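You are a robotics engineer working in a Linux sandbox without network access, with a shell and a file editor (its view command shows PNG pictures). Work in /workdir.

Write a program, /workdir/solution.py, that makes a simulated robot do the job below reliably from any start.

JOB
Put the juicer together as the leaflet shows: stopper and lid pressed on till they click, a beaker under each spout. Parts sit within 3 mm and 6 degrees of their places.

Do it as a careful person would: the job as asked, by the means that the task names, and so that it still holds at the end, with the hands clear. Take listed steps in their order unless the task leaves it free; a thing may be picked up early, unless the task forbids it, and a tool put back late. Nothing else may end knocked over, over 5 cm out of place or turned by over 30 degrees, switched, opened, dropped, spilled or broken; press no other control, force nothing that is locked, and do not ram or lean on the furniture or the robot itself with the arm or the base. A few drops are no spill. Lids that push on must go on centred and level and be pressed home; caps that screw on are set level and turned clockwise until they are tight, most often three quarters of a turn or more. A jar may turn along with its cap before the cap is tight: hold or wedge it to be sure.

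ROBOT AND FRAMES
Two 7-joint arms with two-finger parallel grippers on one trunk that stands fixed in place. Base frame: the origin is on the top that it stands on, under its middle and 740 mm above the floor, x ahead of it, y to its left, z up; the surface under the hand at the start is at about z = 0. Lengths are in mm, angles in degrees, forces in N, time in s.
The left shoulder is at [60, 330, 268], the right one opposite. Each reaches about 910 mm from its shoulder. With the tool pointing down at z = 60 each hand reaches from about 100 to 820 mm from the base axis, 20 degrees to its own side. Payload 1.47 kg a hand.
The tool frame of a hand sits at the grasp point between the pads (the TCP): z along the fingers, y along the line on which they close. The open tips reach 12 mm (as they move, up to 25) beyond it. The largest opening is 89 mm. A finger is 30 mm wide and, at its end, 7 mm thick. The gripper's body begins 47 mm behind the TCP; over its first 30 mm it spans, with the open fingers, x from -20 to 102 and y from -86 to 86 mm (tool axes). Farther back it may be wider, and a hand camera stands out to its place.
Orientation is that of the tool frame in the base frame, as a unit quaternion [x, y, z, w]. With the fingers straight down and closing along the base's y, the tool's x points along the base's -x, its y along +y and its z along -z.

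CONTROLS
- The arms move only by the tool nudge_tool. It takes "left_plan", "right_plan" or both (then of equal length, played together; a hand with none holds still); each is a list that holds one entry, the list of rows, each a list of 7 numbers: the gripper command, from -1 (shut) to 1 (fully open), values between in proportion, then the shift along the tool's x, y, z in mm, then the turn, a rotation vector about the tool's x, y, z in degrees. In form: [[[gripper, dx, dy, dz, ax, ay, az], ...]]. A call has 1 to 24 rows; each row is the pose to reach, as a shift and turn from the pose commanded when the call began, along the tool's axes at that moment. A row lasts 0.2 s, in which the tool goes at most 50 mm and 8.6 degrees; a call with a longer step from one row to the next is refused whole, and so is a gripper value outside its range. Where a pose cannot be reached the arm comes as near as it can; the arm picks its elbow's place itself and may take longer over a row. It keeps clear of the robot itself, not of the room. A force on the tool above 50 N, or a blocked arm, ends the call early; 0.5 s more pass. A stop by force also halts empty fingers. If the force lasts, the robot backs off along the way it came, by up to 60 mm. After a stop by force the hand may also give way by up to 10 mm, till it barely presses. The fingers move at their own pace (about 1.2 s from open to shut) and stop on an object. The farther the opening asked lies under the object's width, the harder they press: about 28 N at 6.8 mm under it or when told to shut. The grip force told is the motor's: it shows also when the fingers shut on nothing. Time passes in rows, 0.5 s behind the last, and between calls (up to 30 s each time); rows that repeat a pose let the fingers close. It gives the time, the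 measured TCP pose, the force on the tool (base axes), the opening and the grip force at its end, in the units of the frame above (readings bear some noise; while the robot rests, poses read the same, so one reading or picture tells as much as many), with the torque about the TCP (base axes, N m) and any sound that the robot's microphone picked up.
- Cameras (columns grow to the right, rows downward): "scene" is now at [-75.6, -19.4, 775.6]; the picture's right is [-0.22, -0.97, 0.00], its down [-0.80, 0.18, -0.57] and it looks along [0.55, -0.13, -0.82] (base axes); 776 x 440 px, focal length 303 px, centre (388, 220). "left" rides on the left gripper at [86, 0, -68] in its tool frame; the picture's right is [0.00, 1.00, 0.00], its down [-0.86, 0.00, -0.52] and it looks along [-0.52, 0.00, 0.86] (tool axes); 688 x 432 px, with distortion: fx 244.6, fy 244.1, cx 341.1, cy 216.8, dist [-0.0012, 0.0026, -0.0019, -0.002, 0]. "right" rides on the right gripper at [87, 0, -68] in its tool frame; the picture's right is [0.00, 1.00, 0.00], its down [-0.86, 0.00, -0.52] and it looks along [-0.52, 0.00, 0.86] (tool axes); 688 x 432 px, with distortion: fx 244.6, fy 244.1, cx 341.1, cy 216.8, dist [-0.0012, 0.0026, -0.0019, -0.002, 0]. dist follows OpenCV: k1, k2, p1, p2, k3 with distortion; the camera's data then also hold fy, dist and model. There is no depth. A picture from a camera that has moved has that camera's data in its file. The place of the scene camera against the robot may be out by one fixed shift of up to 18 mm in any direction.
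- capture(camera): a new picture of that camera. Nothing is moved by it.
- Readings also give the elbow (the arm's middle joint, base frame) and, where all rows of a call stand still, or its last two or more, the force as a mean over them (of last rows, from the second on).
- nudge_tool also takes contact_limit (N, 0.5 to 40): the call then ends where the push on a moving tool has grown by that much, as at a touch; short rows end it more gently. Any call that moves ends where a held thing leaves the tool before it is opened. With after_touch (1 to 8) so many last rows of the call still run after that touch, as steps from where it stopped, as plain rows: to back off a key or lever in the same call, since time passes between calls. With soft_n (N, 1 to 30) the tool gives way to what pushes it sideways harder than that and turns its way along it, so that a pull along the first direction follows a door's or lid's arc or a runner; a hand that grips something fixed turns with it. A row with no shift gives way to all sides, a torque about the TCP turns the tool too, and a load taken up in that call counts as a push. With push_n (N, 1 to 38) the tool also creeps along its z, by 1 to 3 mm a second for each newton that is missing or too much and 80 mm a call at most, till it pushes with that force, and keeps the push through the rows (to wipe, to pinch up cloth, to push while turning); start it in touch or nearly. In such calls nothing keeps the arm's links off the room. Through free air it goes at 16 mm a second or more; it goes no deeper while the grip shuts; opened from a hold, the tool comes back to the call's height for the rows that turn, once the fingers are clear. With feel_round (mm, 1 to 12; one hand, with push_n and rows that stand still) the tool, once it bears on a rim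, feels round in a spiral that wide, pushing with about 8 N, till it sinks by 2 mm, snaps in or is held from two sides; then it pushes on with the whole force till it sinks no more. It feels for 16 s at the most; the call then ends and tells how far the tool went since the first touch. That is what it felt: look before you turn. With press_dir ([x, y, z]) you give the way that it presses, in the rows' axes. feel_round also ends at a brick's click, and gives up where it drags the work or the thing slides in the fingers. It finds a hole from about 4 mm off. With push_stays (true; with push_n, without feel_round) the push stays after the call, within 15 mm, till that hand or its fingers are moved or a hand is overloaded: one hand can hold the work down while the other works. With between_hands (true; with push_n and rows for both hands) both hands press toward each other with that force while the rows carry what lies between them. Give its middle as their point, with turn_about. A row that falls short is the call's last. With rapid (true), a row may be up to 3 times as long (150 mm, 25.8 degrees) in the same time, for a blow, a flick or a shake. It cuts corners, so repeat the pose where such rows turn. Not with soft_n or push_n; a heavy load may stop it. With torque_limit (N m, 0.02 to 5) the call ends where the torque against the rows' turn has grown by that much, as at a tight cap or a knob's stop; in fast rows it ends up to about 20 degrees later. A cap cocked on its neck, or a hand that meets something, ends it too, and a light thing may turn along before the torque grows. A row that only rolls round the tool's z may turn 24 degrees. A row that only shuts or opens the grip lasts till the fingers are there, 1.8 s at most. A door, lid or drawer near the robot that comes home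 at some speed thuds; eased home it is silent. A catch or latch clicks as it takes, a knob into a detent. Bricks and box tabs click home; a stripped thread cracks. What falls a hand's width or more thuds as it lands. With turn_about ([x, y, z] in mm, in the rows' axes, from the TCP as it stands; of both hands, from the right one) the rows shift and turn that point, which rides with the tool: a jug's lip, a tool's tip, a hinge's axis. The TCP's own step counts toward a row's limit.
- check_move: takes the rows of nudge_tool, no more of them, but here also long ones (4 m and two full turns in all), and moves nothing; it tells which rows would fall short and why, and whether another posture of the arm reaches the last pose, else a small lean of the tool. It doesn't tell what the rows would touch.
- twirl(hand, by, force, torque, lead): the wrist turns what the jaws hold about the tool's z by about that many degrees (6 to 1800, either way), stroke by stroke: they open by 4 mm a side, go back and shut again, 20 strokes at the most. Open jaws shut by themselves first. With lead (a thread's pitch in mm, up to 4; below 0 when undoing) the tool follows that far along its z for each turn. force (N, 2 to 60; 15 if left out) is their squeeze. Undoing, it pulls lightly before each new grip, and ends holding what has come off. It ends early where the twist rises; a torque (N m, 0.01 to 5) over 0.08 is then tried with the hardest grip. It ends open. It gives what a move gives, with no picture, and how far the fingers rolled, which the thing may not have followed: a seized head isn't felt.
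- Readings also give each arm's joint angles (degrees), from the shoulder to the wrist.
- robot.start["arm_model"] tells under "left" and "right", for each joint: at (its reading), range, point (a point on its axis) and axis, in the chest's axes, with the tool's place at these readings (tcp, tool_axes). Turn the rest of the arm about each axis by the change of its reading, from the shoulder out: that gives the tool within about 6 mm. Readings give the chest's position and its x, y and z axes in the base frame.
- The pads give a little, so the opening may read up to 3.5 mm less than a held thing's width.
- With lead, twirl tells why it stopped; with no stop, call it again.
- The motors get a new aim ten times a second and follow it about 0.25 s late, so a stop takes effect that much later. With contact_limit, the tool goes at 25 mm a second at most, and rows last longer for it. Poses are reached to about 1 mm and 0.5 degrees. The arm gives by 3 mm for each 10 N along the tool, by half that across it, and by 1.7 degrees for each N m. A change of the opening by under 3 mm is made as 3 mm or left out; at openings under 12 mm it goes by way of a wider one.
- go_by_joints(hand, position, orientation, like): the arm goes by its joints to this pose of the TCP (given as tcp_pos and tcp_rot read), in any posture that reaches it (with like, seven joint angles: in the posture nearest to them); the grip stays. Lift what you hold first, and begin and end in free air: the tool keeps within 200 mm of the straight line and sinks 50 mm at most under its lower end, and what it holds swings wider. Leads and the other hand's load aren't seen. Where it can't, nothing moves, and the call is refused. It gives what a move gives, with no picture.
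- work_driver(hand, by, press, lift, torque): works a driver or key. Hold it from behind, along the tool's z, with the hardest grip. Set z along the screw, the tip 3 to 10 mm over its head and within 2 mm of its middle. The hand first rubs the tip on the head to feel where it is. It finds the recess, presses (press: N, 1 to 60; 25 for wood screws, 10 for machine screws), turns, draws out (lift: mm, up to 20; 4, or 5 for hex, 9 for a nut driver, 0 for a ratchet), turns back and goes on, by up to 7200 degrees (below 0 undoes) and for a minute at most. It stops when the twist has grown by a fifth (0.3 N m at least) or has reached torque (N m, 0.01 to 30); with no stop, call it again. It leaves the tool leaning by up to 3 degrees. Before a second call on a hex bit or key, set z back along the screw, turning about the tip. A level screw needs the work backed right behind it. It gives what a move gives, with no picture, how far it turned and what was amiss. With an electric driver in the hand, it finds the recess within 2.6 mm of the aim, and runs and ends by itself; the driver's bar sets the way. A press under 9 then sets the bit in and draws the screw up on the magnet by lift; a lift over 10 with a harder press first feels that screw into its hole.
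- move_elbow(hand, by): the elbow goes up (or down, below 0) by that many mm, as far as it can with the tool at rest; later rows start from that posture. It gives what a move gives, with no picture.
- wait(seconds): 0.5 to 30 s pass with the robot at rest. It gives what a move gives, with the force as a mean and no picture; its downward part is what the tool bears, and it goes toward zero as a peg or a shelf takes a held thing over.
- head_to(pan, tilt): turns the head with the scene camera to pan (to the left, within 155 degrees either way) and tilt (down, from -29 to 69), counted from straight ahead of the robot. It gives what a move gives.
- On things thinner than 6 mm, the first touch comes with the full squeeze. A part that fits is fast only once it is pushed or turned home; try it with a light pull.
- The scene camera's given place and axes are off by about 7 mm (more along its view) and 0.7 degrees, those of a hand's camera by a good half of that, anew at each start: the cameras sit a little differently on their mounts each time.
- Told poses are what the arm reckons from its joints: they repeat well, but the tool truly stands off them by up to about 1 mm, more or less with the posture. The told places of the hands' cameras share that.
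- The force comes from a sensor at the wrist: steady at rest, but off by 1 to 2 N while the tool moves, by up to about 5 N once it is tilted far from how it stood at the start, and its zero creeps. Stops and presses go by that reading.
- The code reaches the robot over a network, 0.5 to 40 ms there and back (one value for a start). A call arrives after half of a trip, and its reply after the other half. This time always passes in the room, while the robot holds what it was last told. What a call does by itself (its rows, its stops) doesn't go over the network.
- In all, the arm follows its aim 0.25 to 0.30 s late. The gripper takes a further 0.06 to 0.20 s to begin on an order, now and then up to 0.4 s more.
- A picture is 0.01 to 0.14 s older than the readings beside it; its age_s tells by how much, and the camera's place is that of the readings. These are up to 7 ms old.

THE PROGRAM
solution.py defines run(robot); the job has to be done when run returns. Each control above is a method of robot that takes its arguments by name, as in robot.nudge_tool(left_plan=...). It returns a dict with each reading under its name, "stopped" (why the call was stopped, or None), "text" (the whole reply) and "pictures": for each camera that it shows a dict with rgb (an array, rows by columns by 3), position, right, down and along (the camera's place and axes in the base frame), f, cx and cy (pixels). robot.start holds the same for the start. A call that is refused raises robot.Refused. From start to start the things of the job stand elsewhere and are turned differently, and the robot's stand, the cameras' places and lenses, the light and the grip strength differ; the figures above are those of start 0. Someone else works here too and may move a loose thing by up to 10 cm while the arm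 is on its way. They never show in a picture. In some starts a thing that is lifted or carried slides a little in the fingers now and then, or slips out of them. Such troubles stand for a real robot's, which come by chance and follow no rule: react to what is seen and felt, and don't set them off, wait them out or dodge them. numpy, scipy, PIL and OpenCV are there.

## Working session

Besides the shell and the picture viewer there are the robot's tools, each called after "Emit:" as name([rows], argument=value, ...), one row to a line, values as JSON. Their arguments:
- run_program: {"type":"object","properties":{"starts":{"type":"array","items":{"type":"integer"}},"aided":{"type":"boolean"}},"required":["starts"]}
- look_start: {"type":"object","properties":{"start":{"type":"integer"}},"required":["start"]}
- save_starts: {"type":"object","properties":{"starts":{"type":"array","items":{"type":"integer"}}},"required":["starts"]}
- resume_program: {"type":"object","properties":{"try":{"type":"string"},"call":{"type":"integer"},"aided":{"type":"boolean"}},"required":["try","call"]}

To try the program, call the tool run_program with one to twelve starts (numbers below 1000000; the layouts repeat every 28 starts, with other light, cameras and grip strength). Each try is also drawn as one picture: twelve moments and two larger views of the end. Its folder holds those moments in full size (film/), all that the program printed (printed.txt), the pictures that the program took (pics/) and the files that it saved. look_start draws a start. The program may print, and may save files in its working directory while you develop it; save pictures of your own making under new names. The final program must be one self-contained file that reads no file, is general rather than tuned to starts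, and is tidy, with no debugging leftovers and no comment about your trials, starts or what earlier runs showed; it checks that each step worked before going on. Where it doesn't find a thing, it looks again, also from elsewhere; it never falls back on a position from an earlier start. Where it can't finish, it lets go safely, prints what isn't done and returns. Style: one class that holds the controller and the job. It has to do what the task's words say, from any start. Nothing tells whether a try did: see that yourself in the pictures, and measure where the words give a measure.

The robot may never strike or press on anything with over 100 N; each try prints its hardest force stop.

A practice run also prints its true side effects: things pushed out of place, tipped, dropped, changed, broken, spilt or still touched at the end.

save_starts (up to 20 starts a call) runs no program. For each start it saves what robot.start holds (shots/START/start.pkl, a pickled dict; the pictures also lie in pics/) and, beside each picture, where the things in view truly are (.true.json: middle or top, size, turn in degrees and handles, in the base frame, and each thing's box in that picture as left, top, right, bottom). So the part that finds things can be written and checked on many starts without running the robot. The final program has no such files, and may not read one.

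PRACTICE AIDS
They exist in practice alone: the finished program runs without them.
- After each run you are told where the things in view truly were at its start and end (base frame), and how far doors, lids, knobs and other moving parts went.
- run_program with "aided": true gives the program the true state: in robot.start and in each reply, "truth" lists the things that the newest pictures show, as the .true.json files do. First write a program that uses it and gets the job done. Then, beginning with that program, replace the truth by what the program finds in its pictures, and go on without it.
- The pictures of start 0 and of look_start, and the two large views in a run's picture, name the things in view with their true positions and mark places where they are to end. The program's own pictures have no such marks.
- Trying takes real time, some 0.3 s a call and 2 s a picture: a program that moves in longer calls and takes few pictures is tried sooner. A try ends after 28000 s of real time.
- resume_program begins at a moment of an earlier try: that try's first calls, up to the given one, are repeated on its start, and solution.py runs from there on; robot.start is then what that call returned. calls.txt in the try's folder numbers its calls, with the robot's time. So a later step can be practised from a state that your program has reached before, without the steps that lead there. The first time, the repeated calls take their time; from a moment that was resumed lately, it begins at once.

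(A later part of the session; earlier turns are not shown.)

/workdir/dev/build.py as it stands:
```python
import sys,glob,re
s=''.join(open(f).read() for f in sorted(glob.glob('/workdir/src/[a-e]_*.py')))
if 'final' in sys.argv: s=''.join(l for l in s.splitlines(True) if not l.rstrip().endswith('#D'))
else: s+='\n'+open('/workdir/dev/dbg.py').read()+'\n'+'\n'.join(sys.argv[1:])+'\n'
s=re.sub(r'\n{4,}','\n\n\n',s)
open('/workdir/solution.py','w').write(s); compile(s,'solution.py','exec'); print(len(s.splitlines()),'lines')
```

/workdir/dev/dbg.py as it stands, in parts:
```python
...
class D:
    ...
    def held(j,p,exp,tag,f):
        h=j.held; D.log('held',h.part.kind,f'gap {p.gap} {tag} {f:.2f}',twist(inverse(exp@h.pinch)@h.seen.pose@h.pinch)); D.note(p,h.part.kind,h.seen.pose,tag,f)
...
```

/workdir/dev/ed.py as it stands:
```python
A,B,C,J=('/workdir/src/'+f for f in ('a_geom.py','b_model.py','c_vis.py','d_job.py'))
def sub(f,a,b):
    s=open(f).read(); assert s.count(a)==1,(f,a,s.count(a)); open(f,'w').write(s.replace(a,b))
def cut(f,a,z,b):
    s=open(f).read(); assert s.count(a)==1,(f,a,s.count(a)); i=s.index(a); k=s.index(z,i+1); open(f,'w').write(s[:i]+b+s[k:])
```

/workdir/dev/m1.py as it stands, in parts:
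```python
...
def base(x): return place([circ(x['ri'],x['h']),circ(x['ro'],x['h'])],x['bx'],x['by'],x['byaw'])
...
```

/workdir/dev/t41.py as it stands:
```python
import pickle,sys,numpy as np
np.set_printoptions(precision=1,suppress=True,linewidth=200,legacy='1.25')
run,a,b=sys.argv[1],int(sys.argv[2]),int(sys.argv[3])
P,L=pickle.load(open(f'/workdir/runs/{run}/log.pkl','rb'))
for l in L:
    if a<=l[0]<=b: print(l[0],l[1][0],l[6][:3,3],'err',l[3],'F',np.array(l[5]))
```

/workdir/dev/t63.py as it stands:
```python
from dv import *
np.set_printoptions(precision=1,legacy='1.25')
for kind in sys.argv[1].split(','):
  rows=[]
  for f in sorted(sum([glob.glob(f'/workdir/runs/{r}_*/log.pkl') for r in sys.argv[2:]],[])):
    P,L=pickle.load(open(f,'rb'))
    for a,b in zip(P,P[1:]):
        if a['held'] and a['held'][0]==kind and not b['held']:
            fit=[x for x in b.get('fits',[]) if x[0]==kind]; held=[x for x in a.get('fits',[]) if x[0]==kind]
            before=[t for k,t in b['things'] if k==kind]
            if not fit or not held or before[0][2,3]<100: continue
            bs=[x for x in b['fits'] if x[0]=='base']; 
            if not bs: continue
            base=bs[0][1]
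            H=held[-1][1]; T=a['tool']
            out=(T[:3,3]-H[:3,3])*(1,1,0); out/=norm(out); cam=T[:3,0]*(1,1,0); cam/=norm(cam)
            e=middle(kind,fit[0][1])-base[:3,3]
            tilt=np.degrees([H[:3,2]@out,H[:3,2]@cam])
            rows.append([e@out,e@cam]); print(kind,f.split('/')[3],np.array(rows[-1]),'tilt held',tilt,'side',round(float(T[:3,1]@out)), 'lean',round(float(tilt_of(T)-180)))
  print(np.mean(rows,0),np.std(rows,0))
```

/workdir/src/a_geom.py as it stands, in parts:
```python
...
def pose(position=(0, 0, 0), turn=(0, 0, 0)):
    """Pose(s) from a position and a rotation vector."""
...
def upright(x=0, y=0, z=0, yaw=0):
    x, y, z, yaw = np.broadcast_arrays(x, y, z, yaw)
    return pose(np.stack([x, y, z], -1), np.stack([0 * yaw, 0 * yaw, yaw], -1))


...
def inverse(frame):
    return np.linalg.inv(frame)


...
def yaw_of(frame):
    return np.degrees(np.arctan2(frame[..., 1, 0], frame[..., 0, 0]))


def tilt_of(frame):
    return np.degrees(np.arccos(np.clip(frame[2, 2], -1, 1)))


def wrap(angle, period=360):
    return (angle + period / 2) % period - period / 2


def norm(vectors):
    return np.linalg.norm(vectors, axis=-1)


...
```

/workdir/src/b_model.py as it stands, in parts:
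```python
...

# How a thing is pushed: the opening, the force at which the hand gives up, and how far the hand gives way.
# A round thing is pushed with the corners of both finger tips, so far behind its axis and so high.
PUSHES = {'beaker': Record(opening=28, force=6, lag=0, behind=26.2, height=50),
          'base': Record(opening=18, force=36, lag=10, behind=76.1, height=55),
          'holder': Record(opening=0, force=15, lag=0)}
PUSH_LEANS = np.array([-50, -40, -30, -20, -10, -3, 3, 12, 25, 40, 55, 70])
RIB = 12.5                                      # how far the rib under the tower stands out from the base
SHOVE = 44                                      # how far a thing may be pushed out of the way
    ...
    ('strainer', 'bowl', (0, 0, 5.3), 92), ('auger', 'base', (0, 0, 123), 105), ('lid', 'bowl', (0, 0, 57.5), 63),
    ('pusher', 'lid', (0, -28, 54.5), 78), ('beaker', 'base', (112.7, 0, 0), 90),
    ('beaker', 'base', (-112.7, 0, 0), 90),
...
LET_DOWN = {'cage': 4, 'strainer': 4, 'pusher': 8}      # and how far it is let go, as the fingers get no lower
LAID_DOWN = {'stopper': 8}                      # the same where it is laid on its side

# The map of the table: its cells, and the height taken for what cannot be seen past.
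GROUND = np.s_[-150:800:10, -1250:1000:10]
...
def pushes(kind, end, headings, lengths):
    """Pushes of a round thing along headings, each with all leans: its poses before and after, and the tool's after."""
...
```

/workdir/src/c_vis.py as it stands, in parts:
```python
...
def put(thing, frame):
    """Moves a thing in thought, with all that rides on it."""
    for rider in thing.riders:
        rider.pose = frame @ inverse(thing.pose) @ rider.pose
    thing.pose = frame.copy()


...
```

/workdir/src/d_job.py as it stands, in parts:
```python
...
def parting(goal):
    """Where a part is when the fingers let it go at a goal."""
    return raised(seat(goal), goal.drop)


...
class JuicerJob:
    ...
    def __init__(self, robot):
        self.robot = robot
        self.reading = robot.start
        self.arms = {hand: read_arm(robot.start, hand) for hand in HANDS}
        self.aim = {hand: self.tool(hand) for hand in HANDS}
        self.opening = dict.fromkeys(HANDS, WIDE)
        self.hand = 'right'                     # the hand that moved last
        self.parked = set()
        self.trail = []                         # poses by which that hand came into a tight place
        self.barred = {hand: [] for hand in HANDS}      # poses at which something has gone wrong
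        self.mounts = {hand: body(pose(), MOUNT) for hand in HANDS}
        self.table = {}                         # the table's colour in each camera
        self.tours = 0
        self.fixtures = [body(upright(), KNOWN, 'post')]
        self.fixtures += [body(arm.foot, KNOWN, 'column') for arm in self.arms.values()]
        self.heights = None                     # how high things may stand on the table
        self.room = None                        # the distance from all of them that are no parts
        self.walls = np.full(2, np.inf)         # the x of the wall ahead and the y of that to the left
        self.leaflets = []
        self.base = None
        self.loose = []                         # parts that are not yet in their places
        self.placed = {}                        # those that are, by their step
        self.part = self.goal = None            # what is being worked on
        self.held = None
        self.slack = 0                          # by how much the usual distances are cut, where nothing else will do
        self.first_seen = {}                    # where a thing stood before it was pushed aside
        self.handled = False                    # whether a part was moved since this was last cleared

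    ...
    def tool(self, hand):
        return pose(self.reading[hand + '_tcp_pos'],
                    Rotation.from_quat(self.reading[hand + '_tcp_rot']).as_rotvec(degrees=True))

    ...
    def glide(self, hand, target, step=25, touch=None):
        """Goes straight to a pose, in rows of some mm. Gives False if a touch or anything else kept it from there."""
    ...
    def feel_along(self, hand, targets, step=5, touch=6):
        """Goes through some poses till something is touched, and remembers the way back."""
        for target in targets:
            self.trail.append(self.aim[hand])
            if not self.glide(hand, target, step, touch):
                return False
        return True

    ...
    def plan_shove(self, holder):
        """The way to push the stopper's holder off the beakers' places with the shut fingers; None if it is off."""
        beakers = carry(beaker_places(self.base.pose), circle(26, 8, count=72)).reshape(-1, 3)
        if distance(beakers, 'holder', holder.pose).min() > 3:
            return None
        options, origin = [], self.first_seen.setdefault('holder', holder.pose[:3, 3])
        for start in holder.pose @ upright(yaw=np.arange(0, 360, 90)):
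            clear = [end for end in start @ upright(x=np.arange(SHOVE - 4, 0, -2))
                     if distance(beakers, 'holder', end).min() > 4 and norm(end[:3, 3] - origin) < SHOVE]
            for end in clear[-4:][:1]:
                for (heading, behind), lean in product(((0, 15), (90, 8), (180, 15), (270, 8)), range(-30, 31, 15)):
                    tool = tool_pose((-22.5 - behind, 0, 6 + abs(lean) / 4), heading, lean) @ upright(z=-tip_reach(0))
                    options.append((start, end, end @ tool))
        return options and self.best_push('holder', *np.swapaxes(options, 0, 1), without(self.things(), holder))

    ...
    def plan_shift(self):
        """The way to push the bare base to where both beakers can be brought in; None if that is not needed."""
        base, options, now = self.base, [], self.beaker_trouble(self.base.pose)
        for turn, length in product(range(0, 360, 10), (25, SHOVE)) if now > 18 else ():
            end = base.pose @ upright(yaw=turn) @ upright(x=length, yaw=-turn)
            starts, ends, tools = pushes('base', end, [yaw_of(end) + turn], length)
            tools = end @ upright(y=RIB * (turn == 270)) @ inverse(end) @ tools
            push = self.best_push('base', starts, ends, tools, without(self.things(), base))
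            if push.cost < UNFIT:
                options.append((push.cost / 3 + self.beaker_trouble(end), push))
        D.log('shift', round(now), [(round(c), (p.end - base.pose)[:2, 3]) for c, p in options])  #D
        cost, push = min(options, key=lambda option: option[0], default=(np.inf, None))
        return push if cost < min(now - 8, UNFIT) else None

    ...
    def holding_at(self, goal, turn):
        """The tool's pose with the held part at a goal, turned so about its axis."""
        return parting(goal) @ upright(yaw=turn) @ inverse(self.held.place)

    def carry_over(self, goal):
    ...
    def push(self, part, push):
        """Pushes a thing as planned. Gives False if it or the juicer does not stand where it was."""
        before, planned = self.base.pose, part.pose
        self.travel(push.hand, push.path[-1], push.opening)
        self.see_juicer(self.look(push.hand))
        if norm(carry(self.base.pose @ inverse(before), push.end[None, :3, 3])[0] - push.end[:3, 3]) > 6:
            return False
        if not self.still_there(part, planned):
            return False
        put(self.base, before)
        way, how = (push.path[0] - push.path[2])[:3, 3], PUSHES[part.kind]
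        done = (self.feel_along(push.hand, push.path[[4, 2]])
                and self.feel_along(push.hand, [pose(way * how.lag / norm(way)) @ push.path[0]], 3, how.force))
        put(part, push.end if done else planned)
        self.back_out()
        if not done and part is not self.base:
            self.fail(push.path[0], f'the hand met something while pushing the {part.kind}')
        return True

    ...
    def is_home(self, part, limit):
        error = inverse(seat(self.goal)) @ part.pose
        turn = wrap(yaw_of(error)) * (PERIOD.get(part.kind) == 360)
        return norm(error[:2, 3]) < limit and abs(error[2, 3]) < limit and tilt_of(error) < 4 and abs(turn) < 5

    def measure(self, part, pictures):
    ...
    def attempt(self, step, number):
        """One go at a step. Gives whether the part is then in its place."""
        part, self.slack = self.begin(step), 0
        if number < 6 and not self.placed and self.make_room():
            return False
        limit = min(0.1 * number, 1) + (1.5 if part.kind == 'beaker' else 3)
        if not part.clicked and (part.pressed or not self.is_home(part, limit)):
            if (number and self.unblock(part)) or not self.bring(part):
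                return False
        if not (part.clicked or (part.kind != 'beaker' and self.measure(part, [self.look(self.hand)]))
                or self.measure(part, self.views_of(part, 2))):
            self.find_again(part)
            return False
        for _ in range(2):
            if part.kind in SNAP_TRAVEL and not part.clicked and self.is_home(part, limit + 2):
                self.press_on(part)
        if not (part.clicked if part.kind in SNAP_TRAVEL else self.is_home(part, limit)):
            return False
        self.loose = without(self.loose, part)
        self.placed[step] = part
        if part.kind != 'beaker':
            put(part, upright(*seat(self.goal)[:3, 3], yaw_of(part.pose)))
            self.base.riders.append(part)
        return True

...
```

```bash
cd /workdir && for a in "027_start224 46 53" "027_start224 89 94" "027_start226 39 44" "027_start231 39 44" "027_start232 33 38" "027_start251 35 40"; do echo == $a; python3 dev/t41.py $a; done; for s in 224 226 231 232 251; do grep -m1 -E "base 0\.[0-9]+@" runs/027_start$s/dbg.txt; done; sed -n 1,200p dev/dbg.py | grep -n -A12 "def landed\|def call"
```

```text
== 027_start224 46 53
47 l [485.2 -44.7 154.4] err [ 0.2 -0.   0.4  0.2 -0.1  0. ] F [-0.1 -0.1 -0.1]
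48 l [484.7 -44.9  73.8] err [-0.3 -0.2 -0.2  0.2  0.   0. ] F [-0.4  0.3  0.1]
50 l [483.1 -45.4  73.8] err [-1.9 -0.7 -0.2 -0.6 -0.4 -0.2] F [ 0.1 -0.2 -0.2]
51 l [482.1 -44.3 154.1] err [-2.9  0.4  0.1 -0.7 -0.5 -0. ] F [ 0.   0.2 -0.1]
52 l [482.3 -44.4 154.1] err [-2.7  0.3  0.1 -0.6 -0.6 -0.1] F [ 0.1 -0.3 -0.1]
53 l [537.3  51.4 294.8] err [ 0.   0.5  0.7 -0.2 -0.1  0.1] F [-0.3  0.1  0.7]
== 027_start224 89 94
90 l [525.4 -43.7 155.2] err [-0.   0.5  0.6  0.  -0.1 -0.1] F [-0.2  0.3  0.3]
91 l [526.  -44.   74.2] err [ 0.6  0.2 -0.4  0.  -0.1 -0.1] F [-0.6  0.4 -0.1]
92 l [532.8 -80.6  73.5] err [ 4.7 12.6 -1.1  1.1  0.   0.3] F [-1.4 16.6  4.4]
93 l [525.6 -44.   75.1] err [ 0.2  0.2  0.5 -0.1 -0.1 -0.1] F [-0.4  0.2  0.1]
94 l [526.  -44.2 155.3] err [ 0.6  0.   0.7 -0.1 -0.1 -0.1] F [-0.4 -0.3  0. ]
== 027_start226 39 44
40 r [  81.4 -117.   150. ] err [ 0.  -0.7  0.1 -0.1 -0.1  0.2] F [0.2 0.  0.3]
41 r [  81.9 -117.    69.7] err [ 0.5 -0.7 -0.2 -0.  -0.1  0.1] F [0.5 0.3 0.5]
42 r [ 142.2 -132.1   72.5] err [-4.6  2.9  2.6  0.5  0.3  0.5] F [-17.    3.2   4.3]
43 r [  81.2 -117.4   69.9] err [-0.2 -1.1  0.   0.  -0.2  0.3] F [0.2 0.  0.4]
44 r [  81.2 -117.2  150. ] err [-0.2 -0.9  0.1  0.  -0.1  0.2] F [ 0.   0.2 -0.1]
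== 027_start231 39 44
40 r [  98.1 -562.3  147.8] err [-0.4 -0.2 -0.3  0.1  0.  -0.2] F [ 2.1 -0.3  0.6]
41 r [  98.3 -562.3   67.7] err [-0.2 -0.2 -0.4  0.1  0.  -0.2] F [ 2.  -0.6  0.5]
42 r [ 149.2 -528.9   71.4] err [-4.4 -6.7  3.3 -0.8  0.6 -0.4] F [-11.8  -9.5   3.1]
43 r [  97.8 -561.9   67.7] err [-0.7  0.2 -0.4  0.1  0.  -0.2] F [ 2.  -0.3  0.3]
44 r [  98.5 -561.9  148.1] err [ 0.   0.2  0.  -0.   0.2 -0.1] F [ 2.3 -0.5  0.3]
== 027_start232 33 38
34 l [146.6 101.9 156.3] err [-0.   0.  -0.   0.1 -0.1  0.1] F [-0.1  0.2  0.1]
35 l [146.9 102.2  76.4] err [ 0.3  0.3  0.1  0.2 -0.1  0.1] F [0.  0.  0.1]
37 l [146.7 102.4  75.6] err [ 0.1  0.5 -0.7  0.1 -0.1 -0.2] F [0.2 0.4 0. ]
38 l [145.8 102.5 155.5] err [-0.8  0.6 -0.8 -0.1 -0.2 -0.1] F [ 0.3  0.2 -0.3]
== 027_start251 35 40
36 r [ 632.2 -329.5  154. ] err [-0.1  0.7 -0.   0.2  0.2  0.2] F [-0.1  0.4  0.1]
37 r [ 632.2 -330.    73.2] err [-0.1  0.2 -0.8  0.1  0.2  0.1] F [-0.2  0.3  0.1]
38 r [ 594.2 -290.    77.9] err [  6.3 -11.3   3.9  -0.6  -0.5  -0.4] F [  9.9 -13.7   3.6]
39 r [ 632.1 -330.6   73.3] err [-0.2 -0.4 -0.7  0.2  0.3  0.1] F [-0.3  0.5  0.1]
40 r [ 632.  -330.4  153.9] err [-0.3 -0.2 -0.1  0.1  0.2  0.1] F [-0.5  0.1  0.2]
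[29]      base 0.80@[ 527.1 -142.4   99. ]t0 73.3 next []
[29]      base 0.79@[ 187.4 -146.5   99. ]t0 -15.9 next []
[30]      base 0.79@[ 198.9 -489.4   99. ]t0 125.9 next []
[28]      base 0.81@[243.  138.7  99. ]t0 -29.1 next []
[29]      base 0.79@[ 562.8 -249.6   99. ]t0 -179.3 next []
9:    def call(j,c,a):
10-        D.n+=1; r=j.reading
11-        if r.get('stopped') and 'as much as was asked' not in r['stopped']: D.log('STOPPED',c,r['stopped'],j.tool(j.hand)[:3,3])
12-        if r.get('heard'): D.log('heard',r['heard'])
13-    def route(h,c,legs):
14-        if c>25: D.log("route",h,round(c,1),legs and [(len(l.joints),round(float(l.room.min()))) for l in legs])
15:    def landed(j,h,q=None):
16-        e=twist(j.tool(h)@inverse(j.aim[h])); e[:3]=j.tool(h)[:3,3]-j.aim[h][:3,3]; D.land.append((D.n,h,q is not None,e,j.joints(h),j.reading[h+'_contact_force'],j.tool(h)))
17-        if norm(e[:2])>2.5 or (q is not None and abs(q-j.joints(h)).max()>20): D.log('LANDED',h,e,j.joints(h),q)
18-    def look(j,p,reply):
19-        D.n+=1; p.n=D.n; p.gap=j.gap(p.hand)
20-        D.pics.append(dict(n=D.n,hand=p.hand,tool=p.tool,gap=p.gap,mount=p.mount.pose.copy(),things=[(t.kind,t.pose.copy()) for t in j.things()],held=j.held and (j.held.part.kind,j.held.place.copy(),j.held.pinch),table=j.table.get(p.hand),truth=reply.get("truth")))
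21-    def note(p,kind,frame,tag,fit):
22-        next(e for e in D.pics if e['n']==p.n).setdefault('fits',[]).append((kind,frame.copy(),tag,fit))
23-    def tracked(j,p,t,before,fit,w):
24-        D.log('track',t.kind+'+'*bool(t.riders),p.hand[0],f'[{p.n}] fit {fit:.2f} w {w:.0f}',twist(inverse(before)@t.pose)); D.note(p,t.kind,t.pose,'track',fit)
25-    def held(j,p,exp,tag,f):
26-        h=j.held; D.log('held',h.part.kind,f'gap {p.gap} {tag} {f:.2f}',twist(inverse(exp@h.pinch)@h.seen.pose@h.pinch)); D.note(p,h.part.kind,h.seen.pose,tag,f)
27-    def show(t): return f'{t.fit:.2f}@{middle(t.kind,t.pose)}t{tilt_of(t.pose):.0f}'
```

```bash
cd /workdir && sed -n 46,53p runs/027_start224/calls.txt | cut -c1-400; echo; sed -n 33,39p runs/027_start232/calls.txt | cut -c1-400; grep -n "" runs/027_start224/dbg.txt | sed -n 1,22p | cut -c1-260; grep -n "" runs/027_start224/dbg.txt | sed -n 38,38p | cut -c1-2000;  grep -n "" runs/027_start224/dbg.txt | sed -n 18,18p | cut -c1-2000
```

```text
46 127.8 s capture
47 128.6 s nudge_tool
48 132.4 s nudge_tool
49 135.3 s nudge_tool
50 136.3 s nudge_tool
51 138.2 s nudge_tool
52 139.0 s nudge_tool
53 140.8 s go_by_joints

33 87.8 s capture
34 88.7 s nudge_tool
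35 92.7 s nudge_tool
36 97.3 s nudge_tool
37 98.9 s nudge_tool
38 100.8 s nudge_tool
39 101.5 s nudge_tool
1:[17] LANDED left [-0.2 -0.3  0.1  0.1  0.2 -0.3] [-33.3  -2.3  16.1  89.4   0.4  93.1  12.4] [-13.   -2.3  -3.7  89.5  -0.2  92.8  13.2]
2:[29] recognise holder 0.85@[ 483.1 -290.     8. ]t0
3:[29] survey wall [745, 995] {'right': array([ 4. , -0.7,  0.2,  0.1, -0.3, -0.2]), 'left': array([ 1.7, -1. ,  4.3, -0.2, -0.5, -0.1])}
4:[29]      base 0.80@[ 527.1 -142.4   99. ]t0 73.3 next []
5:[29]      strainer 0.87@[456.1  32.5  42.5]t0 -0.0 next []
6:[29]      stopper 0.86@[ 369.7 -198.3   13. ]t0 -0.0 next [-0.34]
7:[29]      beaker 0.81@[ 245.  -569.5   50. ]t0 0.0 next [0.4, 0.29, 0.31, 0.22]
8:[29]      beaker 0.75@[415.1 292.3  50. ]t0 -0.0 next [0.4, 0.29, 0.31, 0.22]
9:[29]      pusher 0.74@[418.8 175.7  39. ]t0 -0.0 next [0.19, 0.21, 0.26]
10:[29]      auger 0.71@[264.7 278.   49. ]t0 -0.0 next [0.25, 0.21]
11:[29]      cage 0.70@[277.8  41.5  35.5]t0 114.9 next [0.08, 0.11, 0.08]
12:[29]      bowl 0.68@[ 234.5 -371.7   31. ]t0 111.1 next [0.19, 0.23, 0.11]
13:[29]      lid 0.65@[ 490.8 -448.7   57.5]t0 138.6 next [0.26, 0.2]
14:[29]      leaflet [545.5 200. ] 0.0
15:[29]      leaflet [544.5 694. ] 0.4
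16:[33] track base l [33] fit 0.76 w 733 [ 3.3 -0.9 -0.   0.  -0.  -0. ]
17:[34] track holder l [34] fit 0.97 w 285 [-1.5 -0.2 -0.   0.   0.  -0.1]
18:[40] shift 132 [(223, array([ 7.2, 23.9])), (289, array([12.7, 42.1])), (203, array([ 2.9, 24.8])), (260, array([ 5.2, 43.7])), (194, array([-1.4, 25. ])), (223, array([-2.5, 43.9])), (190, array([-5.7, 24.3])), (193, array([-10.1,  42.8])), (180, array([-9
19:[45] track base l [45] fit 0.80 w 1181 [-0.6  0.8  0.   0.  -0.   0.1]
20:[46] track base l [46] fit 0.79 w 1181 [-0.  0.  0. -0. -0. -0.]
21:[51] LANDED left [-2.9  0.4  0.1 -0.7 -0.5 -0. ] [ 37.2  15.    3.  114.3   7.5  39.4 -32.1] None
22:[52] LANDED left [-2.7  0.3  0.1 -0.6 -0.6 -0.1] [ 37.2  15.    3.  114.3   7.5  39.3 -32.2] None
38:[84] shift 113 [(202, array([ 7.3, 23.9])), (289, array([12.8, 42.1])), (204, array([ 3. , 24.8])), (268, array([ 5.3, 43.7])), (203, array([-1.4, 25. ])), (229, array([-2.4, 43.9])), (187, array([-5.7, 24.3])), (198, array([-10. ,  42.9])), (173, array([-9.8, 23. ])), (176, array([-17.3,  40.5])), (161, array([-13.7,  20.9])), (154, array([-24. ,  36.9])), (8, array([ -3. , -24.8])), (10, array([ -5.3, -43.7])), (7, array([  1.4, -25. ])), (7, array([  2.4, -43.9])), (7, array([  5.7, -24.3])), (7, array([ 10. , -42.9])), (7, array([  9.8, -23. ])), (7, array([ 17.3, -40.5])), (7, array([ 13.7, -20.9])), (7, array([ 24. , -36.9])), (9, array([ 17.1, -18.2])), (9, array([ 30.1, -32.1])), (110, array([23.9, -7.3])), (15, array([ 42.1, -12.8])), (233, array([24.3,  5.7])), (253, array([42.9, 10. ])), (251, array([23. ,  9.8])), (299, array([40.5, 17.3])), (273, array([20.9, 13.7])), (356, array([36.9, 24. ])), (295, array([18.2, 17.1])), (405, array([32.1, 30.1])), (215, array([15., 20.])), (405, array([26.4, 35.2])), (221, array([11.3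, 22.3])), (435, array([19.9, 39.2]))]
18:[40] shift 132 [(223, array([ 7.2, 23.9])), (289, array([12.7, 42.1])), (203, array([ 2.9, 24.8])), (260, array([ 5.2, 43.7])), (194, array([-1.4, 25. ])), (223, array([-2.5, 43.9])), (190, array([-5.7, 24.3])), (193, array([-10.1,  42.8])), (180, array([-9.9, 23. ])), (168, array([-17.4,  40.4])), (167, array([-13.7,  20.9])), (149, array([-24.1,  36.8])), (123, array([-23. ,  -9.9])), (126, array([-40.4, -17.4])), (19, array([ -7.2, -23.9])), (117, array([-12.7, -42.1])), (17, array([ -2.9, -24.8])), (17, array([ -5.2, -43.7])), (12, array([  1.4, -25. ])), (11, array([  2.5, -43.9])), (7, array([  5.7, -24.3])), (7, array([ 10.1, -42.8])), (7, array([  9.9, -23. ])), (7, array([ 17.4, -40.4])), (7, array([ 13.7, -20.9])), (7, array([ 24.1, -36.8])), (12, array([ 17.1, -18.2])), (9, array([ 30.2, -32. ])), (117, array([23.9, -7.2])), (110, array([ 42.1, -12.7])), (270, array([24.3,  5.7])), (301, array([42.8, 10.1])), (296, array([23. ,  9.9])), (363, array([40.4, 17.4])), (318, array([20.9, 13.7])), (422, array([36.8, 24.1])), (233, array([18.2, 17.1])), (432, array([32. , 30.2])), (230, array([15., 20.])), (455, array([26.3, 35.3])), (241, array([11.2, 22.3])), (345, array([19.8, 39.3]))]
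```

```bash
cd /workdir && ls runs/027_start224 | head -20; cat runs/027_start224/printed.txt | tail -20 | cut -c1-300; cd dev && OMP_NUM_THREADS=1 python3 t63.py strainer,cage 025 027
```

```text
calls.txt
dbg.txt
film
film.png
log.pkl
map1.pkl
map2.pkl
map3.pkl
pics
printed.txt
solution.py
The juicer is put together.
strainer 025_start196 [2.4 0.5] tilt held [-0.3 -0. ] side 1 lean 0
strainer 025_start198 [1.7 0.6] tilt held [-0.2  0. ] side 1 lean 0
strainer 025_start201 [ 1.5 -0.5] tilt held [ 0.1 -0.1] side -1 lean 0
strainer 025_start203 [1.1 0.6] tilt held [0. 0.] side -1 lean 0
strainer 025_start205 [ 1.5 -0.1] tilt held [-0.   0.1] side 1 lean -1
strainer 025_start209 [1.2 0.1] tilt held [-0.1 -0. ] side -1 lean -1
strainer 025_start212 [1.3 0.5] tilt held [-0.1 -0.1] side -1 lean 0
strainer 025_start215 [1.1 0.7] tilt held [0.2 0.2] side -1 lean 0
strainer 025_start219 [1.3 0.4] tilt held [-0.2 -0.2] side -1 lean 0
strainer 025_start222 [1.1 0.3] tilt held [ 0.  -0.2] side 1 lean -1
strainer 027_start224 [ 1.7 -0.6] tilt held [ 0.4 -0.2] side -1 lean -1
strainer 027_start225 [1.5 0.3] tilt held [-0.3  0.1] side -1 lean 0
strainer 027_start226 [2.1 0.2] tilt held [-0.1 -0.2] side -1 lean 0
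strainer 027_start227 [ 1.3 -0.5] tilt held [-0.2  0. ] side 1 lean -1
strainer 027_start228 [2.2 0.3] tilt held [-0.1  0.1] side -1 lean 0
strainer 027_start230 [0.7 0.3] tilt held [ 0.2 -0.2] side -1 lean 0
strainer 027_start231 [1.7 0.5] tilt held [ 0.2 -0.3] side 1 lean 0
strainer 027_start232 [2.2 0.7] tilt held [-0.1  0.1] side -1 lean 0
strainer 027_start234 [1.3 0.4] tilt held [0.2 0.3] side -1 lean -1
strainer 027_start235 [1.1 0.3] tilt held [-1.   0.2] side -1 lean 0
strainer 027_start236 [1.9 0.1] tilt held [0.  0.2] side -1 lean 0
strainer 027_start251 [1.8 0.3] tilt held [-0.3  0. ] side -1 lean 0
[1.5 0.2] [0.4 0.4]
cage 025_start196 [0.8 0.6] tilt held [-0.   0.1] side -1 lean 0
cage 025_start198 [-0.   0.4] tilt held [-0.2  0.3] side -1 lean 0
cage 025_start201 [ 1.2 -0.2] tilt held [0.  0.1] side 1 lean 0
cage 025_start203 [0.5 0.6] tilt held [0. 0.] side 1 lean 0
cage 025_start205 [ 0.5 -0.1] tilt held [-0.1 -0. ] side -1 lean 0
cage 025_start209 [1.  0.3] tilt held [0.  0.1] side -1 lean 0
cage 025_start212 [0.8 0. ] tilt held [-0.2  0.2] side 1 lean 0
cage 025_start215 [-0.3  0.6] tilt held [0.1 0.3] side -1 lean 0
cage 025_start219 [0.7 0.4] tilt held [-0.3  0. ] side 1 lean 0
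cage 025_start222 [0.8 0.3] tilt held [-0.3 -0.1] side 1 lean 0
cage 027_start224 [ 0.8 -0.1] tilt held [-0.1 -0. ] side -1 lean 0
cage 027_start225 [0.7 0.2] tilt held [-0.5  0. ] side -1 lean 0
cage 027_start226 [ 0.7 -0.5] tilt held [-0.3  0.1] side -1 lean 0
cage 027_start227 [0.5 0.4] tilt held [-0.2  0.1] side -1 lean 0
cage 027_start228 [0.7 0. ] tilt held [-0.1 -0.1] side -1 lean 0
cage 027_start230 [ 0.4 -0.2] tilt held [-0.1  0.1] side 1 lean 0
cage 027_start231 [0.6 0.3] tilt held [ 0.1 -0.1] side 1 lean 0
cage 027_start232 [0.3 0.3] tilt held [-0.1 -0. ] side 1 lean 0
cage 027_start234 [0.9 0.3] tilt held [-0.2  0.2] side 1 lean 0
cage 027_start235 [-0.9  0.5] tilt held [-1.2  0.1] side -1 lean 0
cage 027_start236 [0.5 0.2] tilt held [-0.2  0.1] side -1 lean -1
cage 027_start251 [0.9 0.5] tilt held [-0.3  0.3] side -1 lean -3
[0.6 0.2] [0.4 0.3]
```

```bash
cd /workdir && cat runs/02[57]_*/dbg.txt | grep " sits " | python3 -c "
import sys,re,collections,numpy as np
d=collections.defaultdict(list)
for l in sys.stdin:
    m=re.search(r'sits (\w+) \d+ \[(.*?)\]',l)
    if m: d[m[1]].append([float(x) for x in m[2].split()])
for k,v in d.items():
    v=np.array(v); r=np.hypot(v[:,0],v[:,1]); print(k,len(v),'mean',v.mean(0).round(1),'r sorted top',np.sort(r)[-6:].round(1),'z',v[:,2].min(),v[:,2].max())
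"
```

```text
bowl 22 mean [ 0.1 -0.1 -0.1] r sorted top [0.6 0.6 0.7 0.8 1.  1. ] z -1.1 0.8
cage 22 mean [-0.1 -0.1  0.2] r sorted top [0.8 0.9 0.9 1.  1.  1.1] z -0.7 0.8
strainer 22 mean [ 0.4  0.1 -0. ] r sorted top [1.7 1.8 1.9 1.9 2.  2.1] z -0.9 0.6
auger 22 mean [-0.2 -0.2  0.9] r sorted top [1.  1.  1.1 1.1 1.1 1.1] z 0.1 2.0
lid 22 mean [-0.2 -0.3 -0.1] r sorted top [0.8 0.8 0.9 0.9 1.1 1.2] z -1.1 0.7
pusher 22 mean [ 0.   1.3 -0.5] r sorted top [1.9 1.9 2.1 2.6 2.6 2.9] z -1.4 1.0
beaker 126 mean [-0.1  1.8  0. ] r sorted top [ 71.2  71.8  72.1 110.3 110.8 111. ] z 0.0 0.0
```

```bash
cd /workdir && PYTHONPATH=dev python3 - <<'E'
from ed import *
sub(B,"""# How a thing is pushed: the opening, the force at which the hand gives up, and how far the hand gives way.
# A round thing is pushed with the corners of both finger tips, so far behind its axis and so high.
PUSHES = {'beaker': Record(opening=28, force=6, lag=0, behind=26.2, height=50),
          'base': Record(opening=18, force=36, lag=10, behind=76.1, height=55),
          'holder': Record(opening=0, force=15, lag=0)}""",
"""# How a thing is pushed: the opening, and the force at which the hand gives up.
# A round thing is pushed with the corners of both finger tips, so far behind its axis and so high.
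PUSHES = {'beaker': Record(opening=28, force=6, behind=26.2, height=50),
          'base': Record(opening=18, force=36, behind=76.1, height=55),
          'holder': Record(opening=0, force=15)}""")
sub(B,"RIB = 12.5                                      #","RIB = 15                                        #")
sub(B,"('pusher', 'lid', (0, -28, 54.5), 78)","('pusher', 'lid', (0, -27, 54.5), 78)")
sub(B,"""LAID_DOWN = {'stopper': 8}                      # the same where it is laid on its side
""","""LAID_DOWN = {'stopper': 8}                      # the same where it is laid on its side
SWINGS = {'cage': 0.01, 'strainer': 0.034}      # the share of the way to the pinch that it swings as it is let go
""")
sub(J,"""        return parting(goal) @ upright(yaw=turn) @ inverse(self.held.place)
""","""        swing = SWINGS.get(self.held.part.kind, 0) * goal.final * self.held.pinch[:2, 3]
        return parting(goal) @ upright(yaw=turn) @ upright(*-swing) @ inverse(self.held.place)
""")
sub(J,"self.first_seen = {}                    # where a thing stood before it was pushed aside","self.origins = {}                       # where a thing stood before it was first pushed")
sub(J,"""        options, origin = [], self.first_seen.setdefault('holder', holder.pose[:3, 3])
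""","""        options, origin = [], self.origins.get('holder', holder.pose)[:3, 3]
""")
sub(J,"""            end = base.pose @ upright(yaw=turn) @ upright(x=length, yaw=-turn)
            starts, ends, tools = pushes('base', end, [yaw_of(end) + turn], length)
            tools = end @ upright(y=RIB * (turn == 270)) @ inverse(end) @ tools
""","""            way = (self.origins.get('base', base.pose) @ upright(yaw=turn) @ upright(x=length) - base.pose)[:3, 3]
            end, heading = pose(way) @ base.pose, np.degrees(np.arctan2(way[1], way[0]))
            starts, ends, tools = pushes('base', end, [heading], norm(way) + 0.1)
            tools = end @ upright(y=RIB * (abs(wrap(heading + 90 - yaw_of(end))) < 5)) @ inverse(end) @ tools
""")
cut(J,"""        way, how = (push.path[0] - push.path[2])[:3, 3], PUSHES[part.kind]
""","""        put(part, push.end if done else planned)""","""        self.origins.setdefault(part.kind, planned)
        hand, force = push.hand, PUSHES[part.kind].force
        done = self.feel_along(hand, push.path[[4, 2]]) and self.feel_along(hand, push.path[:1], 3, force)
        if done and part is self.base:                  # the arm gives way under that load
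            way = (push.path[0] - push.path[2])[:3, 3]
            behind = (self.aim[hand] - self.tool(hand))[:3, 3] @ way / (way @ way)
            self.glide(hand, pose(way * behind) @ push.path[0], 3, force / 2)
""")
sub(J,"""        return norm(error[:2, 3]) < limit and abs(error[2, 3]) < limit and tilt_of(error) < 4 and abs(turn) < 5
""","""        return norm(error[:2, 3]) < limit and abs(error[2, 3]) < limit + 0.5 and tilt_of(error) < 4 and abs(turn) < 5
""")
sub(J,"(1.5 if part.kind == 'beaker' else 3)","(1.5 if part.kind == 'beaker' else 2.5)")
sub(J,"self.is_home(part, limit + 2):","self.is_home(part, limit + 2.5):")
E
python3 dev/build.py "MAXFAIL=12"; grep -n "first_seen\|\.lag" src/*.py dev/*.py | head; cd dev && OMP_NUM_THREADS=1 timeout 550 python3 t8.py 0 2 7 2>&1 | tail -20 | cut -c1-250
```

```text
2204 lines
dev/solution_025.py:1160:        self.first_seen = {}                    # where a thing stood before it was pushed aside
dev/solution_025.py:1720:        options, origin = [], self.first_seen.setdefault('holder', holder.pose[:3, 3])
dev/solution_025.py:1919:                and self.feel_along(push.hand, [pose(way * how.lag / norm(way)) @ push.path[0]], 3, how.force))
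0 R SHOVEr9[-40.   0.] T132 SHIFTr3[ 17. -41.] T3 bowl:r1/-15 stop:r5/0 cage:r7/0 stra:r7/0 auge:r1/-15 lid:r0/0 push:r1/0 beak:r1/-15>PUSHr3 beak:r5/-30 86s
2 R T341 SHIFTr45[ 42. -12.] T29 bowl:r1/-15 stop:r5/0 cage:r7/0 stra:r7/0 auge:r0/0 lid:r0/0 push:r1/0 beak:r5/-30 beak:r0/-15>PUSHr29 60s
7 R T247 SHIFTr31[36. 26.] T3 bowl:r0/0 stop:r17/-30 cage:r9/0 stra:r7/0 auge:r1/-15 lid:r9/0 push:r1/0 beak:r2/-30>PUSHr4 beak:r11/-30 44s
```

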